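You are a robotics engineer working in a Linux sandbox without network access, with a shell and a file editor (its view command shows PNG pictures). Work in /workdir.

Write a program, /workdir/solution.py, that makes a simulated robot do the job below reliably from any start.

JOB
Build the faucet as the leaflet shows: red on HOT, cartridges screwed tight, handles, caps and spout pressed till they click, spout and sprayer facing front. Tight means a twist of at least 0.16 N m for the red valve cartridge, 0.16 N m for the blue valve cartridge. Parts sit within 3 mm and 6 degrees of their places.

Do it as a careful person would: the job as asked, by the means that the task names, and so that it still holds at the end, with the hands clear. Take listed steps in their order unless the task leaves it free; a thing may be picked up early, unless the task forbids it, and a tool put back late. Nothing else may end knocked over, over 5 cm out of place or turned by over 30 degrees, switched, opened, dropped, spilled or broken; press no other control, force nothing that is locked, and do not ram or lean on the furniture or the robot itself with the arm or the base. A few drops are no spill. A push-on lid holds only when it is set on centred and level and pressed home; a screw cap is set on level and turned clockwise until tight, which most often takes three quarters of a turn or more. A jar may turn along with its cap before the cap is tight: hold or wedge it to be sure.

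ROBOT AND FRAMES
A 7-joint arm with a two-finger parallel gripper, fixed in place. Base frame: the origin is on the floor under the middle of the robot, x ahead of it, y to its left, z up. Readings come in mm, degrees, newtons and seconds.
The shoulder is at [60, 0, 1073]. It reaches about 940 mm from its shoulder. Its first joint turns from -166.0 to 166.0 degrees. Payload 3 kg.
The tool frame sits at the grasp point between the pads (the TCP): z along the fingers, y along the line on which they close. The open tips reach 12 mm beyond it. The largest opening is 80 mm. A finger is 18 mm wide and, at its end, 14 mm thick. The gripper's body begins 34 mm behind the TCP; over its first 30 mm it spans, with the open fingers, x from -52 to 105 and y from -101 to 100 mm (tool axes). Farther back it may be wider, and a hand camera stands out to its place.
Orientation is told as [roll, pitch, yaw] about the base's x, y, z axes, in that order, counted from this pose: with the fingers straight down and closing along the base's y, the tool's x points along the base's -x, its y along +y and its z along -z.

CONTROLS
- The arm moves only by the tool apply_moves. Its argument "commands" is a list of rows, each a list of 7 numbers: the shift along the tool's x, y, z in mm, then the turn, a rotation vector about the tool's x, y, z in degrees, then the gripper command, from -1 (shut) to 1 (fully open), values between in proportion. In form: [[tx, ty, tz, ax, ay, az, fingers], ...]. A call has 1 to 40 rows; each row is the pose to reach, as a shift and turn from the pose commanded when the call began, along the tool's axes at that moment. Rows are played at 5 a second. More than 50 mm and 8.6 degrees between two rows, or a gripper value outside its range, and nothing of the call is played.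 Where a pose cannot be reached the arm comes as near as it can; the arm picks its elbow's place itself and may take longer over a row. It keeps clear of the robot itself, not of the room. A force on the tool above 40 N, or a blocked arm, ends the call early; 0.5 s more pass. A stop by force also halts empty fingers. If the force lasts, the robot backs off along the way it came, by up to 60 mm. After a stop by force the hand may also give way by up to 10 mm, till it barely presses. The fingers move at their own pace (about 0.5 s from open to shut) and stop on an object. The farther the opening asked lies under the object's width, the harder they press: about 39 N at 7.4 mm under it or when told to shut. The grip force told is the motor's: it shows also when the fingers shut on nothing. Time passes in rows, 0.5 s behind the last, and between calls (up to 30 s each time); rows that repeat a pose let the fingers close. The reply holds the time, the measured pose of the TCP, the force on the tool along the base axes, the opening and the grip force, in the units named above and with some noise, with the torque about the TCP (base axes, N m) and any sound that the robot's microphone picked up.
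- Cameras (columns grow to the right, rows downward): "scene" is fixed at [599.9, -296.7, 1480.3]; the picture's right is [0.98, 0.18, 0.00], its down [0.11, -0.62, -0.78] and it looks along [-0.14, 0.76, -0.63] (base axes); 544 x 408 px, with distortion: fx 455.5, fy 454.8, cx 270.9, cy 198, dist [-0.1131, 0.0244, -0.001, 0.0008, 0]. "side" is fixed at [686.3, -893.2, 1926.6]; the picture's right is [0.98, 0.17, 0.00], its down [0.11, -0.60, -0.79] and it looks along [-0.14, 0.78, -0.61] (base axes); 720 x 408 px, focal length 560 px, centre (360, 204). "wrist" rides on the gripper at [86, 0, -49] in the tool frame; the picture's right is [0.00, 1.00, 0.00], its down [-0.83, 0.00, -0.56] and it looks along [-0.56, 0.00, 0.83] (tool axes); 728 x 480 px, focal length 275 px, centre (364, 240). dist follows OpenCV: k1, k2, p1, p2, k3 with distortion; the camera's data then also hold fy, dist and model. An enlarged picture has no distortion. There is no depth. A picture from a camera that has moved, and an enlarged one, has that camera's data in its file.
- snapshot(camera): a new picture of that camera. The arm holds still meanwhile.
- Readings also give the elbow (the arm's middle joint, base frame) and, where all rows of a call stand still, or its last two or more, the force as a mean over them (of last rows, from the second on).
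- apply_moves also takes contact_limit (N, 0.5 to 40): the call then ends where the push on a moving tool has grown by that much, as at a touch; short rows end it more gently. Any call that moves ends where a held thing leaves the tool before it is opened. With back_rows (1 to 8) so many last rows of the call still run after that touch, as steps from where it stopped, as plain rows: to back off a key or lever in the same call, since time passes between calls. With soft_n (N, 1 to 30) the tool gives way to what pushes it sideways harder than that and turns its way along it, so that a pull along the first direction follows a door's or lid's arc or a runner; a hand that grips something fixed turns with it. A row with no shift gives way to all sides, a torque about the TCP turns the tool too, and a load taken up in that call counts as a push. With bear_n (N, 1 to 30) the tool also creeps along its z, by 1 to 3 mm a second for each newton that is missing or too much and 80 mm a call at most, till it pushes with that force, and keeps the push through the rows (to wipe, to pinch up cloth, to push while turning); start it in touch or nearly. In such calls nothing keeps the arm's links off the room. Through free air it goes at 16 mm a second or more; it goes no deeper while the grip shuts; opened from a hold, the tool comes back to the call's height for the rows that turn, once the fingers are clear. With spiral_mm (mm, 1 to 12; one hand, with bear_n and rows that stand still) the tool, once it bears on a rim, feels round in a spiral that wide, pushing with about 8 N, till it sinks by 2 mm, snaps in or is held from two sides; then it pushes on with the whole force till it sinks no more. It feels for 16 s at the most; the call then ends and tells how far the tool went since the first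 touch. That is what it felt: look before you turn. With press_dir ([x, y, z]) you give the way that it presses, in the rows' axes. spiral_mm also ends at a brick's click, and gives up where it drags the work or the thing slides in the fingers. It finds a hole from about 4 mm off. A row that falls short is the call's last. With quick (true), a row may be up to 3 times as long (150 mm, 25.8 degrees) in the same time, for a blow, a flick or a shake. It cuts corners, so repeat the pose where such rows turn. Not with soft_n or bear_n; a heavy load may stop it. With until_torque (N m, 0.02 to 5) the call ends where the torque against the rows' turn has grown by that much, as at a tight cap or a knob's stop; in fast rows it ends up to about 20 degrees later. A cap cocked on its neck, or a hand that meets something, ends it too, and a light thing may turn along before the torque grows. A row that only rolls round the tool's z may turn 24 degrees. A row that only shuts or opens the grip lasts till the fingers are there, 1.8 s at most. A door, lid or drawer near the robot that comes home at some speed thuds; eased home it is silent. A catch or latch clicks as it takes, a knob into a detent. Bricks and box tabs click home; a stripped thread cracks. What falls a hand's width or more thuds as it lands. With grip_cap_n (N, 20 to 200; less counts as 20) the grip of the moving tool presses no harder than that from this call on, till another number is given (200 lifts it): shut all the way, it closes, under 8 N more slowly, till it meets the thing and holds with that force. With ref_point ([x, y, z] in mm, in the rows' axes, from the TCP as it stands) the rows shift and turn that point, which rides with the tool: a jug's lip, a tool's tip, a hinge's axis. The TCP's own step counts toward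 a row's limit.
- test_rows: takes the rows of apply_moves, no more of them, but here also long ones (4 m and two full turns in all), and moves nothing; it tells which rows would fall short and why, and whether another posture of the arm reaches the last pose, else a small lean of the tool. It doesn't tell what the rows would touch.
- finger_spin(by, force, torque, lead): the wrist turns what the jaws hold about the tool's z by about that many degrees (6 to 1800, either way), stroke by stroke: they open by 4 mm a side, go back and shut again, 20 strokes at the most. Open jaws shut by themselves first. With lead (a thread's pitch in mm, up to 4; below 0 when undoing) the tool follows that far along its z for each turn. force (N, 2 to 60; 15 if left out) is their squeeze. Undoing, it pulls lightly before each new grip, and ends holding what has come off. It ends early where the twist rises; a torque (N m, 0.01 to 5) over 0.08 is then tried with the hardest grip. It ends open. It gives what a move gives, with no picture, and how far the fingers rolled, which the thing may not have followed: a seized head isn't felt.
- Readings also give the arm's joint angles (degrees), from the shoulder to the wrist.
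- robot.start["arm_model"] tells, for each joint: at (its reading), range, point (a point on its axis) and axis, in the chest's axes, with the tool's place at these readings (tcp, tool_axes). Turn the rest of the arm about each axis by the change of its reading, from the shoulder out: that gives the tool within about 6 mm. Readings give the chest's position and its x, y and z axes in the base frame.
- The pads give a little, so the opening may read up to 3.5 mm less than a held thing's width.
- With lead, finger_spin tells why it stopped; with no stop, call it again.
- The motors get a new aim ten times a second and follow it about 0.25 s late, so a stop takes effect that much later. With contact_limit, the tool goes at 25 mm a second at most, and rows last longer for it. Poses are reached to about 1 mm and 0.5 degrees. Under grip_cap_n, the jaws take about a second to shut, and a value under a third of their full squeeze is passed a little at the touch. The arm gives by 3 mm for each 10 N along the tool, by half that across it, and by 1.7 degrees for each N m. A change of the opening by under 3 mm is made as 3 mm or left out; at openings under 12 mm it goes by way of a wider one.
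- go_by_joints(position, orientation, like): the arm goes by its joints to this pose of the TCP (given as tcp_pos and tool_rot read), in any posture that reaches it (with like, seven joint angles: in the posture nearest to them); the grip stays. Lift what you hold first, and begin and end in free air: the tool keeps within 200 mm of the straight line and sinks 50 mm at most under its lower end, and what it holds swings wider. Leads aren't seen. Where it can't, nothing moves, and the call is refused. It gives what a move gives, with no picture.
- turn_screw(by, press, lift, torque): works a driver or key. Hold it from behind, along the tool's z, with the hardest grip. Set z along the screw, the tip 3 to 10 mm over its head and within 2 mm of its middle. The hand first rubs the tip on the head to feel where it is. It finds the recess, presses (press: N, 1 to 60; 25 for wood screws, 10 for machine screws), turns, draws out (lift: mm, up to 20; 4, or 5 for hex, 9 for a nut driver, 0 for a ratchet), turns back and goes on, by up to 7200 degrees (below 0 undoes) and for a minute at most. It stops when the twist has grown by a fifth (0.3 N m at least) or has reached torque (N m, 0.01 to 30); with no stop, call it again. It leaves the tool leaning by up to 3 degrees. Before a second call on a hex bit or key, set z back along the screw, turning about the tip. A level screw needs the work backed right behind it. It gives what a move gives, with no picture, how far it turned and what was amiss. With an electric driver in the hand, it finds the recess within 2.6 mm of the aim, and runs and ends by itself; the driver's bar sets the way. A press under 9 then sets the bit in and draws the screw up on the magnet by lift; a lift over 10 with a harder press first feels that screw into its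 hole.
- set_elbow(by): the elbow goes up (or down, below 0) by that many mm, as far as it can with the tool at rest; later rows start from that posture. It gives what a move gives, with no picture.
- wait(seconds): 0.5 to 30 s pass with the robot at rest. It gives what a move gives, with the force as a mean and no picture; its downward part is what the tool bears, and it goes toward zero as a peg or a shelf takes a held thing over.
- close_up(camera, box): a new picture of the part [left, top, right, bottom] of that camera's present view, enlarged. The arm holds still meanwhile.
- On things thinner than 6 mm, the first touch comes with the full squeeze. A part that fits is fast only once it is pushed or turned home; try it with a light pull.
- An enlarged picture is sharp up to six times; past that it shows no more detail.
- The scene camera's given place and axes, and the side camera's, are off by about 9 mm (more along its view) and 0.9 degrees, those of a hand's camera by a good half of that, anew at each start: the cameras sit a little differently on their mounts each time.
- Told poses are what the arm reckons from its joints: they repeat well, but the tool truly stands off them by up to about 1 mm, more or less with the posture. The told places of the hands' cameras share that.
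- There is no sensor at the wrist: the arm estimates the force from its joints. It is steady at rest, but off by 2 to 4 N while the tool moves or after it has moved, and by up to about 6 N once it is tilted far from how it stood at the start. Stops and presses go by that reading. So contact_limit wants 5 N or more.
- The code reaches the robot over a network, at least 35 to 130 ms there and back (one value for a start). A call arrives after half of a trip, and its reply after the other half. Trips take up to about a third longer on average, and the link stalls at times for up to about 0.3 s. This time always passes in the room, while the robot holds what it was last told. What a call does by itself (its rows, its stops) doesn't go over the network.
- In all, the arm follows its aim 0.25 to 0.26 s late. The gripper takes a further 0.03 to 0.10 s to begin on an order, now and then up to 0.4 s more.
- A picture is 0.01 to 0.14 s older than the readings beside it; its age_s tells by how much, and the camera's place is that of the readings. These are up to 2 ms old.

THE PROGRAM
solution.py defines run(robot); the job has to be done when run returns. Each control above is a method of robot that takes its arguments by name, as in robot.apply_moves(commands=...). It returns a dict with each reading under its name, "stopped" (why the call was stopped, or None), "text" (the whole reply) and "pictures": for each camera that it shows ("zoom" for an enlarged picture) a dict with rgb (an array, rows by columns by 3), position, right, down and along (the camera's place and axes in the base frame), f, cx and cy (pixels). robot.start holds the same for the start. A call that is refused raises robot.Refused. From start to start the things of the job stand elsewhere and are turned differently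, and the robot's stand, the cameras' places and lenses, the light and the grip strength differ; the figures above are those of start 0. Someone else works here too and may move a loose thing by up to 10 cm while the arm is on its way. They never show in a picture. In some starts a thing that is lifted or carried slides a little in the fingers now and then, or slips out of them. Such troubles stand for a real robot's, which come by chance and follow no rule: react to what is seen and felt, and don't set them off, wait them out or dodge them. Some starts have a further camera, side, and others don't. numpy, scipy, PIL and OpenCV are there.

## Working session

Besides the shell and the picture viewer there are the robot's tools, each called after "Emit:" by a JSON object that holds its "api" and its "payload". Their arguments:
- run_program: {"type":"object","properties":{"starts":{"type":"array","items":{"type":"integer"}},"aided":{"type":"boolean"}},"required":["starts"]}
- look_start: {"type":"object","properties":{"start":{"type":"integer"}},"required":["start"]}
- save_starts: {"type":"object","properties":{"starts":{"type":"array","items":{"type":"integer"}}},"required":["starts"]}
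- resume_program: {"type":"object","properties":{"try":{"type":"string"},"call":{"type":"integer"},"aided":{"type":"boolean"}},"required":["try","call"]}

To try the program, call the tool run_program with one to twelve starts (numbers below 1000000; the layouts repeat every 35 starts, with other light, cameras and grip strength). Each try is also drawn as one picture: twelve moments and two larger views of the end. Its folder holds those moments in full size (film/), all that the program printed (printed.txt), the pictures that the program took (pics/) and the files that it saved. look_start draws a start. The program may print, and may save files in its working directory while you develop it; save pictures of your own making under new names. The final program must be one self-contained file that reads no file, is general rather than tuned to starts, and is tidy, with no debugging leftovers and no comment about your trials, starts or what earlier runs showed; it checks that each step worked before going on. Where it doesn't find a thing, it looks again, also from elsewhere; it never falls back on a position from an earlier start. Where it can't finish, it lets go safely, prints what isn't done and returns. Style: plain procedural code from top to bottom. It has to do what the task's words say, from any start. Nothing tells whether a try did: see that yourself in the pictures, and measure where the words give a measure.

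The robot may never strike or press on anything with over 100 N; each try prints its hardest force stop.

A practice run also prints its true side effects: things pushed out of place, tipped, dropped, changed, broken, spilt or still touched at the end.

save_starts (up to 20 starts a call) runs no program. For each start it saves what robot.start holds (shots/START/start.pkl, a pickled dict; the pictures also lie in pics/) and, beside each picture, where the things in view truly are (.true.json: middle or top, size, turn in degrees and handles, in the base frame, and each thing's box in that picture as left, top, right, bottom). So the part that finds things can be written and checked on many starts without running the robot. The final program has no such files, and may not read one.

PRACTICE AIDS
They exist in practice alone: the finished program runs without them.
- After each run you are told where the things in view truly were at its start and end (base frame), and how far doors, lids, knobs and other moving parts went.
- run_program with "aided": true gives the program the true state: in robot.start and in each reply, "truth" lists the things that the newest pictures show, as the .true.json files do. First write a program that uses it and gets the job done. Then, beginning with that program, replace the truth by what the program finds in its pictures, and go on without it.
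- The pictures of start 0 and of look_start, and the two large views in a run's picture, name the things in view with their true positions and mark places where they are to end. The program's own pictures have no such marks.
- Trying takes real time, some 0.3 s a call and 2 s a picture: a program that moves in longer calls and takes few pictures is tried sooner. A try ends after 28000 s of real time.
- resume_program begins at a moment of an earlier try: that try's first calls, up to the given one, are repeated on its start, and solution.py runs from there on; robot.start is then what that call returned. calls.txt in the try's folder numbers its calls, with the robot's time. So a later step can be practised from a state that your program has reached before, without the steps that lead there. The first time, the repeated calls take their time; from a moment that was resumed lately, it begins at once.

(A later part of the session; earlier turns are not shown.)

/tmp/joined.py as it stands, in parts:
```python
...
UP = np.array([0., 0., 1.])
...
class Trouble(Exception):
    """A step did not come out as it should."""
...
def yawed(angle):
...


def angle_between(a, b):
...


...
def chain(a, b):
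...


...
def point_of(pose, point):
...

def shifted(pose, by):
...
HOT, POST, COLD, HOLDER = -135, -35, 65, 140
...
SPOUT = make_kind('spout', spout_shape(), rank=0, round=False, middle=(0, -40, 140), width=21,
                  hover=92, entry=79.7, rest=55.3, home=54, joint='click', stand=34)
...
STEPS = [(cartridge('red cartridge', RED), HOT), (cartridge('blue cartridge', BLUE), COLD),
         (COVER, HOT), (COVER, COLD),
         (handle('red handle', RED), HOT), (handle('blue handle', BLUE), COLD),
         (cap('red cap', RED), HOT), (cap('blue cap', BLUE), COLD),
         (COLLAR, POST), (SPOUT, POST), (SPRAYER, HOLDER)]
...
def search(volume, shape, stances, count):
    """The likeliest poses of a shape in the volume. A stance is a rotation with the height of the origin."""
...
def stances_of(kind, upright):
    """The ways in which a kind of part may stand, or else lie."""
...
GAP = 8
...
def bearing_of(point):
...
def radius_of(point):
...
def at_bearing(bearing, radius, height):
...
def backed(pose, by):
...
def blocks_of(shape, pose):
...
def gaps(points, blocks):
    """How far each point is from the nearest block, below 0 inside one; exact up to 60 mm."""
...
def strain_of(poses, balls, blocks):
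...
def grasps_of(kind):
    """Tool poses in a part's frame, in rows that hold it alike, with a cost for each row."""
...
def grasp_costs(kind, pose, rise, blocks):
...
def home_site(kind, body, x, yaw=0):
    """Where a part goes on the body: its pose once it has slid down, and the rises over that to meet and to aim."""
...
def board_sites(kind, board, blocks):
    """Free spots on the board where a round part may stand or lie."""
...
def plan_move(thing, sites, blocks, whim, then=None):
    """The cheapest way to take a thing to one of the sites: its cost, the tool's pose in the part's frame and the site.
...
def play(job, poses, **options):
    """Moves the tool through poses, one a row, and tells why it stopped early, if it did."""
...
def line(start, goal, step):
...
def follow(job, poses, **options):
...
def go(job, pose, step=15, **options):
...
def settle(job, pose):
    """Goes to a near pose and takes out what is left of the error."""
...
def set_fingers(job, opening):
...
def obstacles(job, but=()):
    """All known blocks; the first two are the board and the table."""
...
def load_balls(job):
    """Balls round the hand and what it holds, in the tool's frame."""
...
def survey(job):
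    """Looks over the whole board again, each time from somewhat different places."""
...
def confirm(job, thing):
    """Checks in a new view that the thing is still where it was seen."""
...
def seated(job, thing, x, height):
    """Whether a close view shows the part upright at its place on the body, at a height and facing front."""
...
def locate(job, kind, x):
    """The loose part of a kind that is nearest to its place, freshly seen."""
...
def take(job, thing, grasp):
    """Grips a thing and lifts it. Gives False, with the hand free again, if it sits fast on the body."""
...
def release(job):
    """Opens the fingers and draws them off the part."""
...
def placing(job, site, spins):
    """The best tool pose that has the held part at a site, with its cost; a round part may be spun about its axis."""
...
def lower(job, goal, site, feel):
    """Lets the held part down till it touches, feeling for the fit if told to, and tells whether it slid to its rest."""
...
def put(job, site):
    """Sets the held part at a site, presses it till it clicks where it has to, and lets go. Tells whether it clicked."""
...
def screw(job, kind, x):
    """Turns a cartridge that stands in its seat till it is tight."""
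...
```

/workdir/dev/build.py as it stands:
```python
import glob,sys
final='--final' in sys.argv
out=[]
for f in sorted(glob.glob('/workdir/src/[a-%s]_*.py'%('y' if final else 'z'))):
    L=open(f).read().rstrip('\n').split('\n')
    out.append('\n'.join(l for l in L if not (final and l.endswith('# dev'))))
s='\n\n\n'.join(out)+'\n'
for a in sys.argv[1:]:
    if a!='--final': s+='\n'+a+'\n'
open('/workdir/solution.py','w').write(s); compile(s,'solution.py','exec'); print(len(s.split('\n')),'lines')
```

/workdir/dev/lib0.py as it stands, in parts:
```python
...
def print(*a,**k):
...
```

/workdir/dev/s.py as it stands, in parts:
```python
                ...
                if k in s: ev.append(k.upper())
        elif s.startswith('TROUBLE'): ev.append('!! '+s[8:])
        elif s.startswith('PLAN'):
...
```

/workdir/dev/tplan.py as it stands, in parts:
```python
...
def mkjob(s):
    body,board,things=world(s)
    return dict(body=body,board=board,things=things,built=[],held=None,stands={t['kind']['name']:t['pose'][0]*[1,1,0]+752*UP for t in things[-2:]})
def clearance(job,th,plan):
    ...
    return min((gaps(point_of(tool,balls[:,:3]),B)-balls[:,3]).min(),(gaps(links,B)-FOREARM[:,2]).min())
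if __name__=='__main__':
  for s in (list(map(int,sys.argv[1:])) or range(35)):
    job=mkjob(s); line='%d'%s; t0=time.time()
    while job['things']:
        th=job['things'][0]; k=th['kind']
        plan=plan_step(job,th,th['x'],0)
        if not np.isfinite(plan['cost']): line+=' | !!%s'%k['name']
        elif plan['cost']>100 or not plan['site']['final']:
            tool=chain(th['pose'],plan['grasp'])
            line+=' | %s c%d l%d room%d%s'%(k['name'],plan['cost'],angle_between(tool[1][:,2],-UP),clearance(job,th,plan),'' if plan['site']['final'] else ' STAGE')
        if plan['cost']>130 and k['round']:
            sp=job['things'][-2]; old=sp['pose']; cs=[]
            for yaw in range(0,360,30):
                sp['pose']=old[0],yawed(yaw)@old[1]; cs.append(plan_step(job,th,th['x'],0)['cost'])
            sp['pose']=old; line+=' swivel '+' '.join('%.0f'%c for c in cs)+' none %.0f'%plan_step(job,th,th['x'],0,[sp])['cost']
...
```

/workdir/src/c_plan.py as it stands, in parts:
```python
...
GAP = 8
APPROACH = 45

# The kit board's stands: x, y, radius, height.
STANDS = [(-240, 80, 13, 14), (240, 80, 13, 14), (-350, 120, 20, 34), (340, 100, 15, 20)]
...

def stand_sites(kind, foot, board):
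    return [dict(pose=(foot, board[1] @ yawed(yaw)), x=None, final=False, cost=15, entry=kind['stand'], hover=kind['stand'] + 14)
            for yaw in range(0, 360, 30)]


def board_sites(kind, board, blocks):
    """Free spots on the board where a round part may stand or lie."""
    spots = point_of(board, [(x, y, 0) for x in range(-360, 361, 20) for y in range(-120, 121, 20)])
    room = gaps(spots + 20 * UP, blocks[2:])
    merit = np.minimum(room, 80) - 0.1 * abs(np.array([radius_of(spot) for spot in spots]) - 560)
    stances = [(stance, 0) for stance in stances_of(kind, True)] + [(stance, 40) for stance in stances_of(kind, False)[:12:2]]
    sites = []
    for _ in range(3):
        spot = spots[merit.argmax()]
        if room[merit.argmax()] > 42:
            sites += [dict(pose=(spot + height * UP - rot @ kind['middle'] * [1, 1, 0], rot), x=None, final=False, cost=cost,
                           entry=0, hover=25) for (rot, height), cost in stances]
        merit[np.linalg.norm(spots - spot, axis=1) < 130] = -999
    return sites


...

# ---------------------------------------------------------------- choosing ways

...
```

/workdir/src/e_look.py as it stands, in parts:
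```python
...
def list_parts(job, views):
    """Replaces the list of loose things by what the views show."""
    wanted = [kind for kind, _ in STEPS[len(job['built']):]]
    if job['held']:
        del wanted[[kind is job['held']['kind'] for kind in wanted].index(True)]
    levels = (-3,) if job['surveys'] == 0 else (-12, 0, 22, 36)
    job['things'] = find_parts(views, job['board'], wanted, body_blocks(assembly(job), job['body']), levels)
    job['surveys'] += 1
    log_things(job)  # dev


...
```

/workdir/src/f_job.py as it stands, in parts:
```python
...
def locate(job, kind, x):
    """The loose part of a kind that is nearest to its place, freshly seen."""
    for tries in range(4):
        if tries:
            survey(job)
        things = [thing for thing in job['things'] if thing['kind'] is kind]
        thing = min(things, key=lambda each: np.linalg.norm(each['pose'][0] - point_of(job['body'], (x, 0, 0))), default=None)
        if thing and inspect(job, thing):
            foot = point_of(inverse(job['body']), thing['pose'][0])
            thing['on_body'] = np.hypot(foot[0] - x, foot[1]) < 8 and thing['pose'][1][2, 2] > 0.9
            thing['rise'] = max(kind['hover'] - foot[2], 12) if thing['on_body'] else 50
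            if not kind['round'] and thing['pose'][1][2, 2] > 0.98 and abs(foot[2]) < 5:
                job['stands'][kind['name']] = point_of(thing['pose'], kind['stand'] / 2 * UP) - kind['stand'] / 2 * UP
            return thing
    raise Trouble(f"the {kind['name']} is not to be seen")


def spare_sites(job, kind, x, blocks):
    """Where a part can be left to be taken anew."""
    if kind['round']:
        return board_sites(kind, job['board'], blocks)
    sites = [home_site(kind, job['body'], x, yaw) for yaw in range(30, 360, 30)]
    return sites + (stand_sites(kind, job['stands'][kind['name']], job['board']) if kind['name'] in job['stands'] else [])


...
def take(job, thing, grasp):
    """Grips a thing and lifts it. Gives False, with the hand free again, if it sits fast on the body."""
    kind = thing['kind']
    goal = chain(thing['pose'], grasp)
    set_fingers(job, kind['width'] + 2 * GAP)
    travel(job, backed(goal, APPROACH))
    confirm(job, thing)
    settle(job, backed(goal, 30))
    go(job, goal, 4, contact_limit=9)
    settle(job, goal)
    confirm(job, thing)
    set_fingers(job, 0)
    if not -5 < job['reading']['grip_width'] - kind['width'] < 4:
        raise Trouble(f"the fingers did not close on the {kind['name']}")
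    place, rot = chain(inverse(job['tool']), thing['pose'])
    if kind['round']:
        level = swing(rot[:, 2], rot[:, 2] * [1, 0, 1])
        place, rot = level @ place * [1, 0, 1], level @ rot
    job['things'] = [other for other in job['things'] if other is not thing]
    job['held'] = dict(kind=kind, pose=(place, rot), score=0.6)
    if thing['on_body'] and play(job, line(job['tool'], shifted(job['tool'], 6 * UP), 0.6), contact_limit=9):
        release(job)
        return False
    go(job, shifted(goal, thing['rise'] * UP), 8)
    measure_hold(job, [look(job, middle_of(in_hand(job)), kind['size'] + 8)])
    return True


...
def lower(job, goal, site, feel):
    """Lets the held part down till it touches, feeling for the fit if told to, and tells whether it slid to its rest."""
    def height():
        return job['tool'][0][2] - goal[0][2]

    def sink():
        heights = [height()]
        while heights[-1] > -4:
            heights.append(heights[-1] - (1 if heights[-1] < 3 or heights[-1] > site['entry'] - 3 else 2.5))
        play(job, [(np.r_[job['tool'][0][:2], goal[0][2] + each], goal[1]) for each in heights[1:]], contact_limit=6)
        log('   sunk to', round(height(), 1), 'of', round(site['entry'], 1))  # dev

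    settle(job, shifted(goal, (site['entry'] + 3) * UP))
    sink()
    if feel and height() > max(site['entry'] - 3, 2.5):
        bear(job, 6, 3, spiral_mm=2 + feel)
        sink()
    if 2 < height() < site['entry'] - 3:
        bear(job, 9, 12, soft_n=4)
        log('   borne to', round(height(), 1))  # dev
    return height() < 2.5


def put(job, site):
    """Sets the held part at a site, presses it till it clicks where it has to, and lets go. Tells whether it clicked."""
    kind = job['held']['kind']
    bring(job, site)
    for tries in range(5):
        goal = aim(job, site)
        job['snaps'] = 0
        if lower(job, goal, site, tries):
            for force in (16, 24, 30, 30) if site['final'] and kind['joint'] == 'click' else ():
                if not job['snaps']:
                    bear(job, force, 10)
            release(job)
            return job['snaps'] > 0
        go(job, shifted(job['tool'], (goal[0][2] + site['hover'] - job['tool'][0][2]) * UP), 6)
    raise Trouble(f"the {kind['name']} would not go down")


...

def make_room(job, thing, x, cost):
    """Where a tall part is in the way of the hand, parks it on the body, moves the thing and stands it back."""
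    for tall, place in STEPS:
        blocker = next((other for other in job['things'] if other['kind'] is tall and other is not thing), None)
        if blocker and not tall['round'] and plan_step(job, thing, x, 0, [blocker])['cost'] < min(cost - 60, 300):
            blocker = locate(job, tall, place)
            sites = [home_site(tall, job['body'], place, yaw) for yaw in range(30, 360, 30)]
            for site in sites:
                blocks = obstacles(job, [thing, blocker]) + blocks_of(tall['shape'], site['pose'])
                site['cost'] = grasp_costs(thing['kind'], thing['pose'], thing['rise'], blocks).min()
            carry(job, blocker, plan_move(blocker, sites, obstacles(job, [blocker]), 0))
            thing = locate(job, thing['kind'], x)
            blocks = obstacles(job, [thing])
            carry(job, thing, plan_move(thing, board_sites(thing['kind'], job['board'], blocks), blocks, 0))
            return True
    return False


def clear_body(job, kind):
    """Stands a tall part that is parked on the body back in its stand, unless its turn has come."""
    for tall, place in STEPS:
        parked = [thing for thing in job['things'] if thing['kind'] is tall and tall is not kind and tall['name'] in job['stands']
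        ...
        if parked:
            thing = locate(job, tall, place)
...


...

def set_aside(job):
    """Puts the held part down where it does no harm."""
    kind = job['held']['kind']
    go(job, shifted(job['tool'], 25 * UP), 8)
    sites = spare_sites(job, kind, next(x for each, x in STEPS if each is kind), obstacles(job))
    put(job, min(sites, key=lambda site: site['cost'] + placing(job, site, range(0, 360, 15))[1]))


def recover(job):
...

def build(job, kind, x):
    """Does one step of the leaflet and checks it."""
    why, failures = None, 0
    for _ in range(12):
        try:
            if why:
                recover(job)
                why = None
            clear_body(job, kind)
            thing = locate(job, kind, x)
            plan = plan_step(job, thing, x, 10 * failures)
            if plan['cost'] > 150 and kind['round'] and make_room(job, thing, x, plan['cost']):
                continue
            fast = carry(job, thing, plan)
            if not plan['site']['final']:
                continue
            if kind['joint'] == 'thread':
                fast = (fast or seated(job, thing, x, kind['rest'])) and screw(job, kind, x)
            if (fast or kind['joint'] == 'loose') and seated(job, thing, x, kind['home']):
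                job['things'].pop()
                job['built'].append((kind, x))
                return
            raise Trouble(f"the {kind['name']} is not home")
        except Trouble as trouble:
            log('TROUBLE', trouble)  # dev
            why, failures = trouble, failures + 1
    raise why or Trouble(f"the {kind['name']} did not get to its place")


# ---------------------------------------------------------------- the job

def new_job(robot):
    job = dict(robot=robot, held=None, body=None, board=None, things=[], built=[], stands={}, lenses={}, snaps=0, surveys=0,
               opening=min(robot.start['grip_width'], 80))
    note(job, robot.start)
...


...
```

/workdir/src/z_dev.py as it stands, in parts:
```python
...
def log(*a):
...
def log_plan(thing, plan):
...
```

```bash
cd /workdir && cat > dev/ed.py <<'E'
def sub(f,a,b):
    f='/workdir/src/'+f+'.py'; s=open(f).read(); assert s.count(a)==1,(f,a[:60],s.count(a)); open(f,'w').write(s.replace(a,b))
def func(f,name,new):
    """replace a whole top-level function"""
    import re
    f='/workdir/src/'+f+'.py'; s=open(f).read()
    m=re.search(r'^def %s\(.*?(?=^\S|\Z)'%name,s,re.S|re.M); assert m,(f,name)
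    m=re.search(r'^def %s\([^\n]*\n(?:(?:[ \t][^\n]*)?\n|[ \t][^\n]*\Z)*'%name,s,re.M)
    new=new.strip('\n'); s=s[:m.start()]+(new+'\n\n\n' if new else '')+s[m.end():]
    open(f,'w').write(s.rstrip('\n')+'\n')
E
cp -r src /tmp/src_v1; python3 - <<'E'
import sys; sys.path.insert(0,'dev')
from ed import *
func('d_move','settle','''
def close_in(job, goal, point, **options):
    """Comes down to goal, steering so that a point in the tool's frame comes in on its line.

    A joint shows its play whenever it turns round, so the hand keeps sinking while it is steered.
    """
    go(job, shifted(goal, 18 * UP), 8, **options)
    for left in np.arange(12, -1, -1.5):
        miss = point_of(goal, point) - point_of(job['tool'], point)
        if left < 12 and np.hypot(*miss[:2]) < 0.35:
            return go(job, shifted(job['tool'], miss[2] * UP), 3, **options)
        go(job, shifted(job['tool'], miss * [0.6, 0.6, 1] + left * UP), 3, **options)
    return None
''')
func('c_plan','stand_sites','')
sub('c_plan',"    stances = [(stance, 0) for stance in stances_of(kind, True)] + [(stance, 40) for stance in stances_of(kind, False)[:12:2]]\n",
"    stances = [(stance, 0) for stance in stances_of(kind, True)] + [(stance, 40) for stance in stances_of(kind, False)[:12:2]]\n")
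sub('c_plan',"# ---------------------------------------------------------------- choosing ways",'''def swung(pose, pivot, angle):
    return pivot + yawed(angle) @ (pose[0] - pivot), yawed(angle) @ pose[1]


def plan_swing(thing, blocks, outcome):
    """The cheapest way to swing a tall part round in its stand; outcome gives the cost that follows from its new pose."""
    kind = thing['kind']
    places, rots, own = grasps_of(kind)
    pivot = point_of(thing['pose'], kind['stand'] / 2 * UP)
    best = dict(cost=np.inf)
    for way in (30, -30):
        costs = own
        for angle in range(0, 7 * way, way):
            pose = swung(thing['pose'], pivot, angle)
            costs = np.maximum(costs, own + grasp_costs(kind, pose, SWING_RISE, blocks)[:, 0])
            if not np.isfinite(costs.min()) or gaps(point_of(pose, kind['skin']), blocks[2:4]).min() < 8:
                break
            cost = costs.min() + abs(angle) / 10 + outcome(pose) if angle else np.inf
            if cost < best['cost']:
                best = dict(cost=cost, grasp=(places[costs.argmin(), 0], rots[costs.argmin(), 0]), pivot=pivot, angle=angle)
    return best


# ---------------------------------------------------------------- choosing ways''')
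sub('c_plan',"APPROACH = 45\n","APPROACH = 45\nSWING_RISE = 6\n")

sub('f_job',"""            if not kind['round'] and thing['pose'][1][2, 2] > 0.98 and abs(foot[2]) < 5:
                job['stands'][kind['name']] = point_of(thing['pose'], kind['stand'] / 2 * UP) - kind['stand'] / 2 * UP
""","")
func('f_job','spare_sites','''
def in_stand(job, thing):
    return not thing['kind']['round'] and thing['pose'][1][2, 2] > 0.98 and thing['pose'][0][2] < job['board'][0][2] + 10


def spare_sites(job, kind, x, blocks):
    """Where a part can be left to be taken anew."""
    if kind['round']:
        return board_sites(kind, job['board'], blocks)
    return [home_site(kind, job['body'], x, yaw) for yaw in range(30, 360, 30)]
''')
func('f_job','plan_step','''
def plan_direct(job, thing, x, blocks, whim=0):
    return plan_move(thing, [home_site(thing['kind'], job['body'], x)], blocks, whim)


def plan_step(job, thing, x, whim):
    """How to take a part to its place: at once, or else by way of a pose in which it is taken anew."""
    kind, blocks = thing['kind'], obstacles(job, [thing])
    plans = [plan_direct(job, thing, x, blocks, whim)]
    if plans[0]['cost'] > 130 + whim and in_stand(job, thing):
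        plans.append(plan_swing(thing, blocks, lambda pose: 30 + plan_direct(job, dict(thing, pose=pose), x, blocks)['cost']))
    if min(plan['cost'] for plan in plans) > 160 + whim:
        plans.append(plan_move(thing, spare_sites(job, kind, x, blocks), blocks, whim, home_site(kind, job['body'], x)))
    return min(plans, key=lambda plan: plan['cost'])
''')
sub('f_job',"""    settle(job, backed(goal, 30))
    go(job, goal, 4, contact_limit=9)
    settle(job, goal)
    confirm(job, thing)
""","""    go(job, backed(goal, 30), 8)
    go(job, goal, 4, contact_limit=9)
    confirm(job, thing)
""")
sub('f_job',"""    settle(job, backed(goal, 30))
    go(job, goal, 4, contact_limit=9)
    settle(job, goal)
    tight = 0
""","""    close_in(job, goal, np.zeros(3), contact_limit=9)
    tight = 0
""")
sub('f_job',"    settle(job, shifted(goal, (site['entry'] + 3) * UP))\n","    close_in(job, shifted(goal, (site['entry'] + 3) * UP), job['held']['pose'][0])\n")
sub('f_job',"play(job, [(np.r_[job['tool'][0][:2], goal[0][2] + each], goal[1]) for each in heights[1:]], contact_limit=6)",
"log('   miss', (point_of(job['tool'], job['held']['pose'][0]) - point_of(goal, job['held']['pose'][0]))[:2].round(1))  # dev\n        play(job, [shifted(job['tool'], (each - heights[0]) * UP) for each in heights[1:]], contact_limit=6)")
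sub('f_job',"if lower(job, goal, site, tries):","if lower(job, goal, site, tries + 1 if kind['round'] else max(tries - 1, 0)):")
sub('f_job',"spiral_mm=2 + feel","spiral_mm=1.5 + feel")
func('f_job','make_room','''
def make_room(job, thing, x):
    """Swings the spout round in its stand where that eases the way to a thing, and tells whether it did."""
    spout = next((other for other in job['things'] if other['kind'] is SPOUT and in_stand(job, other)), None)
    if spout is None or spout is thing:
        return False
    others = obstacles(job, [thing, spout])

    def hardship(pose):
        blocks = others + (blocks_of(SPOUT['shape'], pose) if pose else [])
        by_stages = 130 + grasp_costs(thing['kind'], thing['pose'], thing['rise'], blocks).min()
        return min(plan_direct(job, thing, x, blocks)['cost'], by_stages)

    now = hardship(spout['pose'])
    if not hardship(None) < now - 80:
        return False
    spout = locate(job, SPOUT, POST)
    if not any(other is thing for other in job['things']):
        return True
    blocks = obstacles(job, [spout])
    plan = plan_swing(spout, blocks, lambda pose: hardship(pose)
                      + 0.2 * min(plan_direct(job, dict(spout, pose=pose), POST, blocks)['cost'], 160))
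    log('   room', now, plan['cost'])  # dev
    if plan['cost'] < now:
        swivel(job, spout, plan)
    return plan['cost'] < now
''')
func('f_job','clear_body','''
def swivel(job, thing, plan):
    """Swings a tall part round in its stand."""
    log('   SWING', thing['kind']['name'], plan['angle'], round(plan['cost']))  # dev
    thing['rise'] = SWING_RISE
    take(job, thing, plan['grasp'])
    follow(job, [swung(job['tool'], plan['pivot'], angle) for angle in np.linspace(0, plan['angle'], 40)])
    play(job, line(job['tool'], shifted(job['tool'], -(SWING_RISE + 4) * UP), 1), contact_limit=6)
    release(job)
''')
func('f_job','carry','')
func('f_job','set_aside','''
def set_aside(job):
    """Puts the held part down where it does no harm."""
    kind = job['held']['kind']
    x = next(x for each, x in STEPS[len(job['built']):] + STEPS if each is kind)
    sites = spare_sites(job, kind, x, obstacles(job))
    put(job, min(sites, key=lambda site: site['cost'] + placing(job, site, range(0, 360, 15))[1]))
''')
func('f_job','recover','''
def draw_back(job):
    """Takes the hand straight up out of the kit, if need be with a lean towards the robot."""
    if not job['held']:
        set_fingers(job, max(job['opening'], min(job['reading']['grip_width'] + 2 * GAP, 80)))
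    for rise in (60, 60, 60, 60):
        place, rot = job['tool']
        radius = min(radius_of(place), max(radius_of(place) - 25, 620))
        goal = at_bearing(bearing_of(place), radius if place[2] > job['board'][0][2] + 110 else radius_of(place), place[2] + rise), rot
        if place[2] < job['board'][0][2] + 260 and np.isfinite(strain_of([goal], load_balls(job), [])[0]):
            go(job, goal, 12)


def recover(job):
    """After trouble: looks at the board anew and frees the hand."""
    draw_back(job)
    survey(job)
    if job['held']:
        set_aside(job)
''')
func('f_job','build','''
def build(job, kind, x):
    """Does one step of the leaflet and checks it."""
    why, failures = None, 0
    for _ in range(12):
        try:
            if why:
                recover(job)
                why = None
            thing = locate(job, kind, x)
            plan = plan_step(job, thing, x, 10 * failures)
            if plan['cost'] > 160 and make_room(job, thing, x):
                continue
            if not np.isfinite(plan['cost']):
                raise Trouble(f"the hand has no way to move the {kind['name']}")
            if 'angle' in plan:
                swivel(job, thing, plan)
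                continue
            log_plan(thing, plan)  # dev
            fast = put(job, plan['site']) if take(job, thing, plan['grasp']) else True
            if not plan['site']['final']:
                continue
            if kind['joint'] == 'thread':
                fast = (fast or seated(job, thing, x, kind['rest'])) and screw(job, kind, x)
            if (fast or kind['joint'] == 'loose') and seated(job, thing, x, kind['home']):
                job['things'].pop()
                job['built'].append((kind, x))
                return
            raise Trouble(f"the {kind['name']} is not home")
        except Trouble as trouble:
            log('TROUBLE', trouble)  # dev
            why, failures = trouble, failures + 1
    raise why or Trouble(f"the {kind['name']} did not get to its place")
''')
sub('f_job',"built=[], stands={}, ","built=[], ")
sub('f_job',"""        if job['held']:
            set_aside(job)
    except Trouble:""","""        if job['held']:
            draw_back(job)
            set_aside(job)
    except Trouble:""")
E
sed -i "s/elif s.startswith('TROUBLE'): ev.append('!! '+s\[8:\])/elif s.startswith('TROUBLE'): ev.append('!! '+s[8:75])\n        elif s.startswith(('SWING','room')): ev.append(s[:40])/" dev/s.py
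python3 dev/build.py && python3 - <<'E'
t=open('/workdir/dev/tplan.py').read()
t=t[:t.index("if __name__")]+'''if __name__=='__main__':
  for s in (list(map(int,sys.argv[1:])) or range(35)):
    job=mkjob(s); line='%d'%s; t0=time.time()
    while job['things']:
        th=job['things'][0]; k=th['kind']
        plan=plan_step(job,th,th['x'],0)
        if not np.isfinite(plan['cost']): line+=' | !!%s'%k['name']
        elif 'angle' in plan: line+=' | %s swing %d c%d direct %.0f'%(k['name'],plan['angle'],plan['cost'],plan_direct(job,th,th['x'],obstacles(job,[th]))['cost'])
        elif plan['cost']>100 or not plan['site']['final']:
            tool=chain(th['pose'],plan['grasp'])
            line+=' | %s c%d l%d/%d room%d%s'%(k['name'],plan['cost'],angle_between(tool[1][:,2],-UP),angle_between(chain(plan['site']['pose'],plan['grasp'])[1][:,2],-UP),clearance(job,th,plan),'' if plan['site']['final'] else ' STAGE')
        job['things'].pop(0); job['built'].append((k,th['x']))
    print(line,'t%d'%(time.time()-t0),flush=True)
'''
open('/workdir/dev/tplan.py','w').write(t)
E
(timeout 570 python3 dev/tplan.py 7 10 22 25 > /tmp/a.txt 2>&1 &  timeout 570 python3 dev/tplan.py 27 29 31 33 > /tmp/b.txt 2>&1; wait); cat /tmp/a.txt /tmp/b.txt | sort -n
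```

```text
1611 lines
7 | spout swing -30 c151 direct inf | sprayer swing 90 c64 direct inf t21
10 | spout c66 l25/22 room63 STAGE t20
22 | spout swing -30 c155 direct inf t16
25 | blue cartridge c229 l16/22 room2 STAGE t19
27 t18
29 t17
31 t15
33 t12
```

```bash
cd /workdir && python3 - <<'E'
import sys; sys.path.insert(0,'dev')
from ed import *
sub('f_job',"""    if plans[0]['cost'] > 130 + whim and in_stand(job, thing):
        plans.append(plan_swing(thing, blocks, lambda pose: 30 + plan_direct(job, dict(thing, pose=pose), x, blocks)['cost']))
    if min(plan['cost'] for plan in plans) > 160 + whim:
        plans.append(plan_move(thing, spare_sites(job, kind, x, blocks), blocks, whim, home_site(kind, job['body'], x)))
""","""    if plans[0]['cost'] > 140 + whim:
        plans.append(plan_move(thing, spare_sites(job, kind, x, blocks), blocks, whim, home_site(kind, job['body'], x)))
        if in_stand(job, thing):
            plans.append(plan_swing(thing, blocks, lambda pose: 30 + plan_direct(job, dict(thing, pose=pose), x, blocks)['cost']))
""")
E
python3 dev/build.py
```

```text
1611 lines
```

Emit:
{"api": "run_program", "payload": {"starts": [1,5,7,8,11,32]}}

```text
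start 1: the program ran to its end; ended at 851 s after 419 calls; force stops 0; side effects: none; picture: runs/020_start1/film.png
truly, at the start (base frame, mm): faucet body middle [453.0, -356.0, 792.0], turned -137.0 degrees; valve cover middle [356.0, -201.0, 770.0], turned 132.0 degrees; valve cover middle [109.0, -451.0, 770.0], turned 11.0 degrees; spout collar middle [648.0, -314.0, 761.0], turned -156.0 degrees; side sprayer middle [240.0, -626.0, 808.0], turned -137.0 degrees; red valve cartridge middle [631.0, -222.0, 767.0], turned -166.0 degrees; red ringed handle middle [532.0, -111.0, 771.0], turned -137.0 degrees; red index cap middle [455.0, -183.0, 759.0], turned -137.0 degrees; blue valve cartridge middle [305.0, -549.0, 778.0], turned -137.0 degrees; blue ringed handle middle [203.0, -418.0, 771.0], turned -137.0 degrees; blue index cap middle [274.0, -370.0, 759.0], turned -13.0 degrees; gooseneck spout middle [722.0, -130.0, 860.0], turned -137.0 degrees; gray kit board middle [426.0, -327.0, 763.0], turned -137.0 degrees; faucet leaflet middle [586.0, -639.0, 873.0], turned -130.0 degrees
truly, at the end (base frame, mm): faucet body middle [453.0, -356.0, 792.0], turned -137.0 degrees; valve cover middle [552.0, -264.0, 806.0], turned 138.0 degrees; valve cover middle [406.0, -400.0, 806.0], turned 27.0 degrees; spout collar middle [478.0, -332.0, 797.0], turned -84.0 degrees; side sprayer middle [345.0, -446.0, 830.0], turned -136.0 degrees; red valve cartridge middle [552.0, -264.0, 815.0], turned 91.0 degrees; red ringed handle middle [552.0, -264.0, 844.0], turned -152.0 degrees; red index cap middle [552.0, -264.0, 863.0], turned -143.0 degrees; blue valve cartridge middle [405.0, -400.0, 815.0], turned -93.0 degrees; blue ringed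 handle middle [405.0, -400.0, 844.0], turned -117.0 degrees; blue index cap middle [405.0, -400.0, 863.0], turned -19.0 degrees; gooseneck spout middle [440.0, -290.0, 916.0], turned -137.0 degrees; gray kit board middle [426.0, -327.0, 763.0], turned -137.0 degrees

start 5: the program ran to its end; ended at 530 s after 248 calls; force stops 0; side effects: none; picture: runs/020_start5/film.png
truly, at the start (base frame, mm): faucet body middle [575.0, 48.0, 792.0], turned -90.0 degrees; valve cover middle [597.0, 462.0, 770.0], turned -161.0 degrees; valve cover middle [413.0, -264.0, 770.0], turned 132.0 degrees; spout collar middle [382.0, 248.0, 761.0], turned -60.0 degrees; side sprayer middle [629.0, -292.0, 808.0], turned -90.0 degrees; red valve cartridge middle [614.0, 288.0, 778.0], turned -90.0 degrees; red ringed handle middle [449.0, 272.0, 771.0], turned -90.0 degrees; red index cap middle [448.0, 198.0, 759.0], turned 106.0 degrees; blue valve cartridge middle [616.0, -192.0, 778.0], turned -90.0 degrees; blue ringed handle middle [451.0, -178.0, 771.0], turned -90.0 degrees; blue index cap middle [451.0, -73.0, 759.0], turned -90.0 degrees; gooseneck spout middle [592.0, 398.0, 860.0], turned -90.0 degrees; gray kit board middle [535.0, 48.0, 763.0], turned -90.0 degrees
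truly, at the end (base frame, mm): faucet body middle [575.0, 48.0, 792.0], turned -90.0 degrees; valve cover middle [597.0, 462.0, 770.0], turned -161.0 degrees; valve cover middle [413.0, -264.0, 770.0], turned 132.0 degrees; spout collar middle [382.0, 248.0, 761.0], turned -60.0 degrees; side sprayer middle [629.0, -292.0, 808.0], turned -90.0 degrees; red valve cartridge middle [762.0, 255.0, 754.0], turned 125.0 degrees; red ringed handle middle [449.0, 272.0, 771.0], turned -90.0 degrees; red index cap middle [448.0, 198.0, 759.0], turned 106.0 degrees; blue valve cartridge middle [616.0, -192.0, 778.0], turned -90.0 degrees; blue ringed handle middle [451.0, -178.0, 771.0], turned -90.0 degrees; blue index cap middle [451.0, -73.0, 759.0], turned -90.0 degrees; gooseneck spout middle [592.0, 398.0, 860.0], turned -90.0 degrees; gray kit board middle [535.0, 48.0, 763.0], turned -90.0 degrees
Stopped: the hand has no way to move the red cartridge. Not done: red cartridge, blue cartridge, valve cover, valve cover, red handle, blue handle, red cap, blue cap, spout collar, spout, sprayer

start 7: the program ran to its end; ended at 1212 s after 583 calls; force stops 0; side effects: none; picture: runs/020_start7/film.png
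truly, at the start (base frame, mm): faucet body middle [521.0, 623.0, 792.0], turned 131.0 degrees; valve cover middle [254.0, 493.0, 770.0], turned -94.0 degrees; valve cover middle [343.0, 377.0, 765.0], turned -105.0 degrees; spout collar middle [427.0, 348.0, 761.0], turned 8.0 degrees; side sprayer middle [747.0, 372.0, 808.0], turned -43.0 degrees; red valve cartridge middle [317.0, 762.0, 778.0], turned -43.0 degrees; red ringed handle middle [214.0, 632.0, 771.0], turned -43.0 degrees; red index cap middle [291.0, 559.0, 759.0], turned -43.0 degrees; blue valve cartridge middle [654.0, 460.0, 766.0], turned 139.0 degrees; blue ringed handle middle [538.0, 337.0, 771.0], turned 30.0 degrees; blue index cap middle [481.0, 385.0, 759.0], turned 166.0 degrees; gooseneck spout middle [222.0, 823.0, 860.0], turned -44.0 degrees; gray kit board middle [436.0, 539.0, 763.0], turned -43.0 degrees
truly, at the end (base frame, mm): faucet body middle [521.0, 623.0, 792.0], turned 131.0 degrees; valve cover middle [479.0, 672.0, 806.0], turned 25.0 degrees; valve cover middle [609.0, 521.0, 806.0], turned 164.0 degrees; spout collar middle [544.0, 596.0, 797.0], turned 19.0 degrees; side sprayer middle [436.0, 735.0, 830.0], turned 133.0 degrees; red valve cartridge middle [609.0, 520.0, 815.0], turned -54.0 degrees; red ringed handle middle [609.0, 520.0, 844.0], turned -78.0 degrees; red index cap middle [609.0, 520.0, 863.0], turned -69.0 degrees; blue valve cartridge middle [479.0, 672.0, 815.0], turned -68.0 degrees; blue ringed handle middle [479.0, 672.0, 844.0], turned -112.0 degrees; blue index cap middle [479.0, 672.0, 863.0], turned 89.0 degrees; gooseneck spout middle [587.0, 633.0, 916.0], turned 131.0 degrees

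start 8: the program ran to its end; ended at 728 s after 289 calls; force stops 0; side effects: none; picture: runs/020_start8/film.png
truly, at the start (base frame, mm): faucet body middle [719.0, -91.0, 792.0], turned -88.0 degrees; valve cover middle [720.0, 380.0, 766.0], turned 166.0 degrees; valve cover middle [630.0, -380.0, 770.0], turned -114.0 degrees; spout collar middle [503.0, -160.0, 761.0], turned 175.0 degrees; side sprayer middle [734.0, -394.0, 808.0], turned -91.0 degrees; red valve cartridge middle [729.0, 186.0, 778.0], turned -91.0 degrees; red ringed handle middle [564.0, 173.0, 771.0], turned -91.0 degrees; red index cap middle [573.0, 110.0, 759.0], turned -141.0 degrees; blue valve cartridge middle [743.0, -321.0, 765.0], turned -89.0 degrees; blue ringed handle middle [559.0, -277.0, 771.0], turned -91.0 degrees; blue index cap middle [563.0, -188.0, 759.0], turned -55.0 degrees; gooseneck spout middle [709.0, 297.0, 860.0], turned -91.0 degrees; gray kit board middle [646.0, -53.0, 763.0], turned -91.0 degrees
truly, at the end (base frame, mm): faucet body middle [718.0, -91.0, 792.0], turned -88.0 degrees; valve cover middle [720.0, 380.0, 766.0], turned 166.0 degrees; valve cover middle [630.0, -380.0, 770.0], turned -114.0 degrees; spout collar middle [503.0, -160.0, 761.0], turned 175.0 degrees; side sprayer middle [734.0, -394.0, 808.0], turned -91.0 degrees; red valve cartridge middle [713.0, 43.0, 815.0], turned -145.0 degrees; red ringed handle middle [564.0, 173.0, 771.0], turned -91.0 degrees; red index cap middle [573.0, 110.0, 759.0], turned -141.0 degrees; blue valve cartridge middle [743.0, -321.0, 765.0], turned -89.0 degrees; blue ringed handle middle [559.0, -277.0, 771.0], turned -91.0 degrees; blue index cap middle [563.0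, -188.0, 759.0], turned -55.0 degrees; gooseneck spout middle [709.0, 297.0, 860.0], turned -91.0 degrees; gray kit board middle [646.0, -53.0, 763.0], turned -91.0 degrees
Stopped: the arm fell short. Not done: blue cartridge, valve cover, valve cover, red handle, blue handle, red cap, blue cap, spout collar, spout, sprayer

start 11: the program ran to its end; ended at 857 s after 410 calls; force stops 0; side effects: none; picture: runs/020_start11/film.png
truly, at the start (base frame, mm): faucet body middle [672.0, 50.0, 792.0], turned -89.0 degrees; valve cover middle [479.0, 176.0, 770.0], turned -37.0 degrees; valve cover middle [803.0, -218.0, 770.0], turned 173.0 degrees; spout collar middle [479.0, 27.0, 761.0], turned 94.0 degrees; side sprayer middle [732.0, -288.0, 808.0], turned -89.0 degrees; red valve cartridge middle [687.0, 297.0, 767.0], turned 157.0 degrees; red ringed handle middle [555.0, 272.0, 771.0], turned -155.0 degrees; red index cap middle [559.0, 169.0, 759.0], turned -143.0 degrees; blue valve cartridge middle [718.0, -189.0, 778.0], turned -89.0 degrees; blue ringed handle middle [553.0, -178.0, 771.0], turned -89.0 degrees; blue index cap middle [550.0, -73.0, 759.0], turned -89.0 degrees; gooseneck spout middle [683.0, 401.0, 860.0], turned -89.0 degrees; gray kit board middle [632.0, 49.0, 763.0], turned -89.0 degrees
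truly, at the end (base frame, mm): faucet body middle [671.0, 50.0, 792.0], turned -89.0 degrees; valve cover middle [669.0, 185.0, 806.0], turned -26.0 degrees; valve cover middle [672.0, -14.0, 806.0], turned 148.0 degrees; spout collar middle [670.0, 85.0, 797.0], turned 110.0 degrees; side sprayer middle [667.0, -90.0, 830.0], turned -89.0 degrees; red valve cartridge middle [668.0, 185.0, 815.0], turned 154.0 degrees; red ringed handle middle [668.0, 185.0, 844.0], turned -165.0 degrees; red index cap middle [668.0, 185.0, 863.0], turned -143.0 degrees; blue valve cartridge middle [673.0, -15.0, 815.0], turned 16.0 degrees; blue ringed handle middle [673.0, -15.0, 844.0], turned -69.0 degrees; blue index cap middle [673.0, -15.0, 863.0], turned -83.0 degrees; gooseneck spout middle [614.0, 84.0, 916.0], turned -89.0 degrees; gray kit board middle [632.0, 49.0, 763.0], turned -89.0 degrees

start 32: the program ran to its end; ended at 1268 s after 602 calls; force stops 0; side effects: none; picture: runs/020_start32/film.png
truly, at the start (base frame, mm): faucet body middle [540.0, 478.0, 792.0], turned -46.0 degrees; valve cover middle [530.0, 663.0, 770.0], turned 47.0 degrees; valve cover middle [895.0, 188.0, 761.0], turned -124.0 degrees; spout collar middle [423.0, 293.0, 758.0], turned 174.0 degrees; side sprayer middle [815.0, 272.0, 808.0], turned -46.0 degrees; red valve cartridge middle [400.0, 677.0, 778.0], turned -46.0 degrees; red ringed handle middle [293.0, 551.0, 771.0], turned -46.0 degrees; red index cap middle [367.0, 476.0, 759.0], turned -46.0 degrees; blue valve cartridge middle [737.0, 335.0, 778.0], turned -46.0 degrees; blue ringed handle middle [608.0, 230.0, 771.0], turned -46.0 degrees; blue index cap middle [535.0, 305.0, 759.0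], turned -46.0 degrees; gooseneck spout middle [308.0, 742.0, 860.0], turned -46.0 degrees; gray kit board middle [511.0, 450.0, 763.0], turned -46.0 degrees
truly, at the end (base frame, mm): faucet body middle [540.0, 478.0, 792.0], turned -46.0 degrees; valve cover middle [445.0, 574.0, 806.0], turned 42.0 degrees; valve cover middle [585.0, 430.0, 806.0], turned -65.0 degrees; spout collar middle [515.0, 502.0, 797.0], turned 27.0 degrees; side sprayer middle [632.0, 373.0, 830.0], turned -46.0 degrees; red valve cartridge middle [445.0, 574.0, 815.0], turned -139.0 degrees; red ringed handle middle [445.0, 574.0, 844.0], turned -56.0 degrees; red index cap middle [445.0, 574.0, 863.0], turned -5.0 degrees; blue valve cartridge middle [585.0, 431.0, 815.0], turned -1.0 degrees; blue ringed handle middle [585.0, 431.0, 844.0], turned -31.0 degrees; blue index cap middle [585.0, 431.0, 863.0], turned -41.0 degrees; gooseneck spout middle [474.0, 463.0, 916.0], turned -46.0 degrees; gray kit board middle [512.0, 450.0, 763.0], turned -46.0 degrees
```

```bash
cd /workdir; python3 dev/s.py 20
```

```text
020_start1 t 851.3 END cpu 61 
  [red cartridge -135 L38] v001_inspect 0.79 t85 | plan red cartridge c209 lean3 stage | v006_inspect 0.75 t90
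  [red cap -135 L303] sunk 4.1/5.5
  [spout -35 L412] !! the spout slipped out of the fingers | SURVEY
  [sprayer 140 L480] sunk 21.7/25.7
020_start5 t 530.1 END cpu 139 Stopped: the hand has no way to move the red cartridge. Not done: red cartridge, blue cartridge, valve cover, valve cover, red handle, blue handle, red cap, blue cap, spout collar, spout, sprayer
  [red cartridge -135 L38] !! the red cartridge slipped out of the fingers | SURVEY | v005_inspect 0.73 t91 | !! the hand has no way to move the red cartridge | SURVEY | v006_inspect 0.88 t90 | !! the hand has no way to move the red cartridge | SURVEY | v007_inspect 0.88 t90 | !! the hand has no way to move the red cartridge | SURVEY | v008_inspect 0.88 t90 | !! the hand has no way to move the red cartridge | SURVEY | v009_inspect 0.82 t90 | !! the hand has no way to move the red cartridge | SURVEY | v010_inspect 0.88 t90 | !! the hand has no way to move the red cartridge | SURVEY | v011_inspect 0.82 t90 | !! the hand has no way to move the red cartridge | SURVEY | v012_inspect 0.83 t90 | !! the hand has no way to move the red cartridge | SURVEY | v013_inspect 0.65 t89 | !! the hand has no way to move the red cartridge | SURVEY | v014_inspect 0.86 t90 | !! the hand has no way to move the
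020_start7 t 1212.2 END cpu 134 
  [blue cartridge 65 L79] v009_inspect 0.17 t39 | SURVEY | v010_inspect 0.79 t90 | plan blue cartridge c217 lean1 stage | !! the blue cartridge slipped out of the fingers | SURVEY | v013_inspect 0.87 t86 | plan blue cartridge c213 lean4 stage | !! the blue cartridge slipped out of the fingers | SURVEY | v017_inspect 0.87 t90 | plan blue cartridge c84 lean30 final | !! the blue cartridge slipped out of the fingers | SURVEY | v020_inspect 0.87 t90 | plan blue cartridge c109 lean30 final | sunk 7.0/9.5
  [valve cover -135 L263] v028_inspect 0.70 t22 | hold 19.5/1.6 | v035_seated 0.36 t2
  [blue handle 65 L371] v051_confirm 0.00 t0 | !! the blue handle is no longer where it was seen | SURVEY | !! the blue handle slipped out of the fingers | SURVEY
  [spout -35 L575] plan spout c73 lean17 stage | hold 6.7/2.1 | hold 4.9/1.8
  [sprayer 140 L654] SWING sprayer 90 65 | sunk 20.6/25.7
020_start8 t 727.7 END cpu 180 Stopped: the arm fell short. Not done: blue cartridge, valve cover, valve cover, red handle, blue handle, red cap, blue cap, spout collar, spout, sprayer
  [blue cartridge 65 L86] v009_inspect 0.87 t90 | !! the hand has no way to move the blue cartridge | SURVEY | v010_inspect 0.76 t90 | !! the hand has no way to move the blue cartridge | SURVEY | v011_inspect 0.85 t90 | !! the hand has no way to move the blue cartridge | SURVEY | v012_inspect 0.79 t91 | !! the hand has no way to move the blue cartridge | SURVEY | v013_inspect 0.83 t90 | !! the hand has no way to move the blue cartridge | SURVEY | v014_inspect 0.82 t91 | !! the hand has no way to move the blue cartridge | SURVEY | v015_inspect 0.83 t91 | !! the hand has no way to move the blue cartridge | SURVEY | v016_inspect 0.77 t90 | !! the hand has no way to move the blue cartridge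 | SURVEY | v017_inspect 0.80 t91 | !! the hand has no way to move the blue cartridge | SURVEY | OUT OF REACH | !! the arm fell short | SURVEY | OUT OF REACH | !! the arm fell short | SURVEY | OUT OF REACH 
020_start11 t 857.2 END cpu 64 
  [red cartridge -135 L38] v001_inspect 0.80 t83 | plan red cartridge c220 lean15 stage | v006_inspect 0.83 t90 | plan red cartridge c75 lean30 final
  [valve cover -135 L168] v023_confirm 0.02 t0 | !! the valve cover is no longer where it was seen | SURVEY
  [red cap -135 L333] sunk 4.2/5.5
  [sprayer 140 L480] sunk 20.6/25.7
020_start32 t 1267.5 END cpu 155 
  [valve cover 65 L159] v024_inspect 0.79 t89 | !! the hand has no way to move the valve cover | SURVEY | v025_inspect 0.45 t29 | hold 7.2/11.3 | sunk 36.6/31.3 | sunk 16.9/31.3 | borne to 16.4 | sunk 17.7/31.3 | borne to 17.3 | sunk 17.6/31.3 | borne to 17.4 | sunk 18.1/31.3 | borne to 17.8 | sunk 17.9/31.3 | borne to 17.5 | !! the valve cover would not go down | SURVEY | v046_inspect 0.54 t15 | v047_confirm 0.38 t14 | v048_confirm 0.23 t15 | !! the valve cover is no longer where it was seen | SURVEY | v049_inspect 0.79 t89 | !! the hand has no way to move the valve cover | SURVEY | v050_inspect 0.81 t88 | !! the hand has no way to move the valve cover | SURVEY | v051_inspect 0.83 t89 | !! the hand has no way to move the valve cover | SURVEY | v052_inspect 0.83 t88 | !! the hand has no way to move the valve cover | SURVEY | v053_inspect 0.83 t88 | plan valve cover c297 lean22 stage | v0
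  [red cap -135 L595] v079_inspect 0.68 t8
  [blue cap 65 L631] sunk 4.6/5.5
  [sprayer 140 L738] sunk 21.0/25.7
```

```bash
cd /workdir && for s in 5 8 32; do echo "--- $s"; grep -v "^      \." runs/020_start$s/log.txt | grep -E "inspect|PLAN|^body|TROUBLE" | head -$([ $s = 32 ] && echo 44 || echo 9) | tail -$([ $s = 32 ] && echo 37 || echo 7) | grep -v "^body" | cut -c1-150; done; grep -n "slipped" -B4 runs/020_start5/log.txt | cut -c1-170; grep "out of reach" -B2 runs/020_start8/log.txt | head -4 | cut -c1-420; rm -f /tmp/m.png; python3 dev/v.py 020_start5 6; cp /tmp/m.png /tmp/a.png;  python3 dev/v.py 020_start8 9; cp /tmp/m.png /tmp/b.png; python3 dev/v.py 020_start32 24 25 46; python3 -c "
import cv2,numpy as np
a,b,c=[cv2.imread('/tmp/%s.png'%n) for n in 'abm']
cv2.imwrite('/tmp/m.png',np.vstack([a,b,c]))"
```

```text
--- 5
   PLAN red cartridge cost 17 grip [ 0.  0. 30.] lean 0 final
TROUBLE the red cartridge slipped out of the fingers
   v005_inspect.jpg red cartridge score 0.73 foot [741.1 239.9 754.4] tilt 90.6
TROUBLE the hand has no way to move the red cartridge
   v006_inspect.jpg red cartridge score 0.88 foot [741.2 240.1 754.6] tilt 90.1
--- 8
   PLAN red cartridge cost 16 grip [ 0.  0. 30.] lean 0 final
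   v009_inspect.jpg blue cartridge score 0.87 foot [ 716.  -322.3  765.3] tilt 90.2
TROUBLE the hand has no way to move the blue cartridge
   v010_inspect.jpg blue cartridge score 0.76 foot [ 715.6 -322.1  765.4] tilt 89.5
TROUBLE the hand has no way to move the blue cartridge
--- 32
   v024_inspect.jpg valve cover score 0.79 foot [879.6 197.9 759.2] tilt 89.0
TROUBLE the hand has no way to move the valve cover
   v025_inspect.jpg valve cover score 0.45 foot [433.5 297.5 737.1] tilt 29.0
   PLAN valve cover cost 76 grip [-6.2  1.7 27.3] lean 12 final
TROUBLE the valve cover would not go down
   v046_inspect.jpg valve cover score 0.54 foot [188.6 600.9 740.1] tilt 14.8
   PLAN valve cover cost 71 grip [-2.7  0.  29.1] lean 0 final
TROUBLE the valve cover is no longer where it was seen
   v049_inspect.jpg valve cover score 0.79 foot [879.7 197.6 759. ] tilt 88.7
TROUBLE the hand has no way to move the valve cover
   v050_inspect.jpg valve cover score 0.81 foot [880.  197.6 759.2] tilt 88.5
TROUBLE the hand has no way to move the valve cover
   v051_inspect.jpg valve cover score 0.83 foot [880.  197.6 759.5] tilt 88.9
TROUBLE the hand has no way to move the valve cover
   v052_inspect.jpg valve cover score 0.83 foot [879.9 197.6 759.4] tilt 88.5
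TROUBLE the hand has no way to move the valve cover
   v053_inspect.jpg valve cover score 0.83 foot [879.8 197.7 759.5] tilt 88.5
   PLAN valve cover cost 297 grip [-5.1 -1.4 17.6] lean 22 stage [665. 155. 775.] [ 91.  52. -91.]
   v058_inspect.jpg valve cover score 0.79 foot [659.2 158.1 772.2] tilt 90.4
   PLAN valve cover cost 126 grip [-6.1  1.6 23.9] lean 40 final
   v065_inspect.jpg red handle score 0.70 foot [293.4 550.5 751.2] tilt 0.0
   PLAN red handle cost 8 grip [ 0.  0. 24.] lean 0 final
   v072_inspect.jpg blue handle score 0.68 foot [608.3 229.3 751.1] tilt 0.0
   PLAN blue handle cost 8 grip [ 0.  0. 24.] lean 0 final
   v079_inspect.jpg red cap score 0.68 foot [366.3 475.8 751.2] tilt 7.8
   PLAN red cap cost 55 grip [ 0.   0.  16.5] lean 8 final
   v086_inspect.jpg blue cap score 0.96 foot [535.  304.4 751.6] tilt 0.0
   PLAN blue cap cost 49 grip [ 0.   0.  16.5] lean 0 final
   v093_inspect.jpg spout collar score 0.70 foot [192.3 605.6 751.2] tilt 5.4
   PLAN spout collar cost 51 grip [ 0.   0.  19.5] lean 5 final
51-   hold moved [0.6 0.5]
52-   v004_hold.jpg red cartridge score 0.71 foot [613.5 288.5 802.3] tilt 0.6
53-   placing cost 5 lean 0
54-      . apply 13  t 93.2 [573.6, 181.7, 880.2] F [-0.1, 1.0, 0.5] w 0.0 j [ 1 35 -4] [-1 35 -4] stopped in row 11: the held thing left the tool; the commanded pose is 
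55:TROUBLE the red cartridge slipped out of the fingers
  thing valve cover [ 629. -380.  771.] tilt 2 0.71
  thing spout collar [ 501. -159.  763.] tilt 5 0.69
      . apply 17  t 651.3 [758.9, -290.9, 901.2] F [1.4, 0.7, 1.9] w 80.1 j [ 86  92 -83] [  0  62 -57]  ['out of reach, approached as far as the arm can: row 16 (row 16: joint 1 at its end (1 is at the shoulder); short by 6.0 mm and 0.0 degrees)']
--
```

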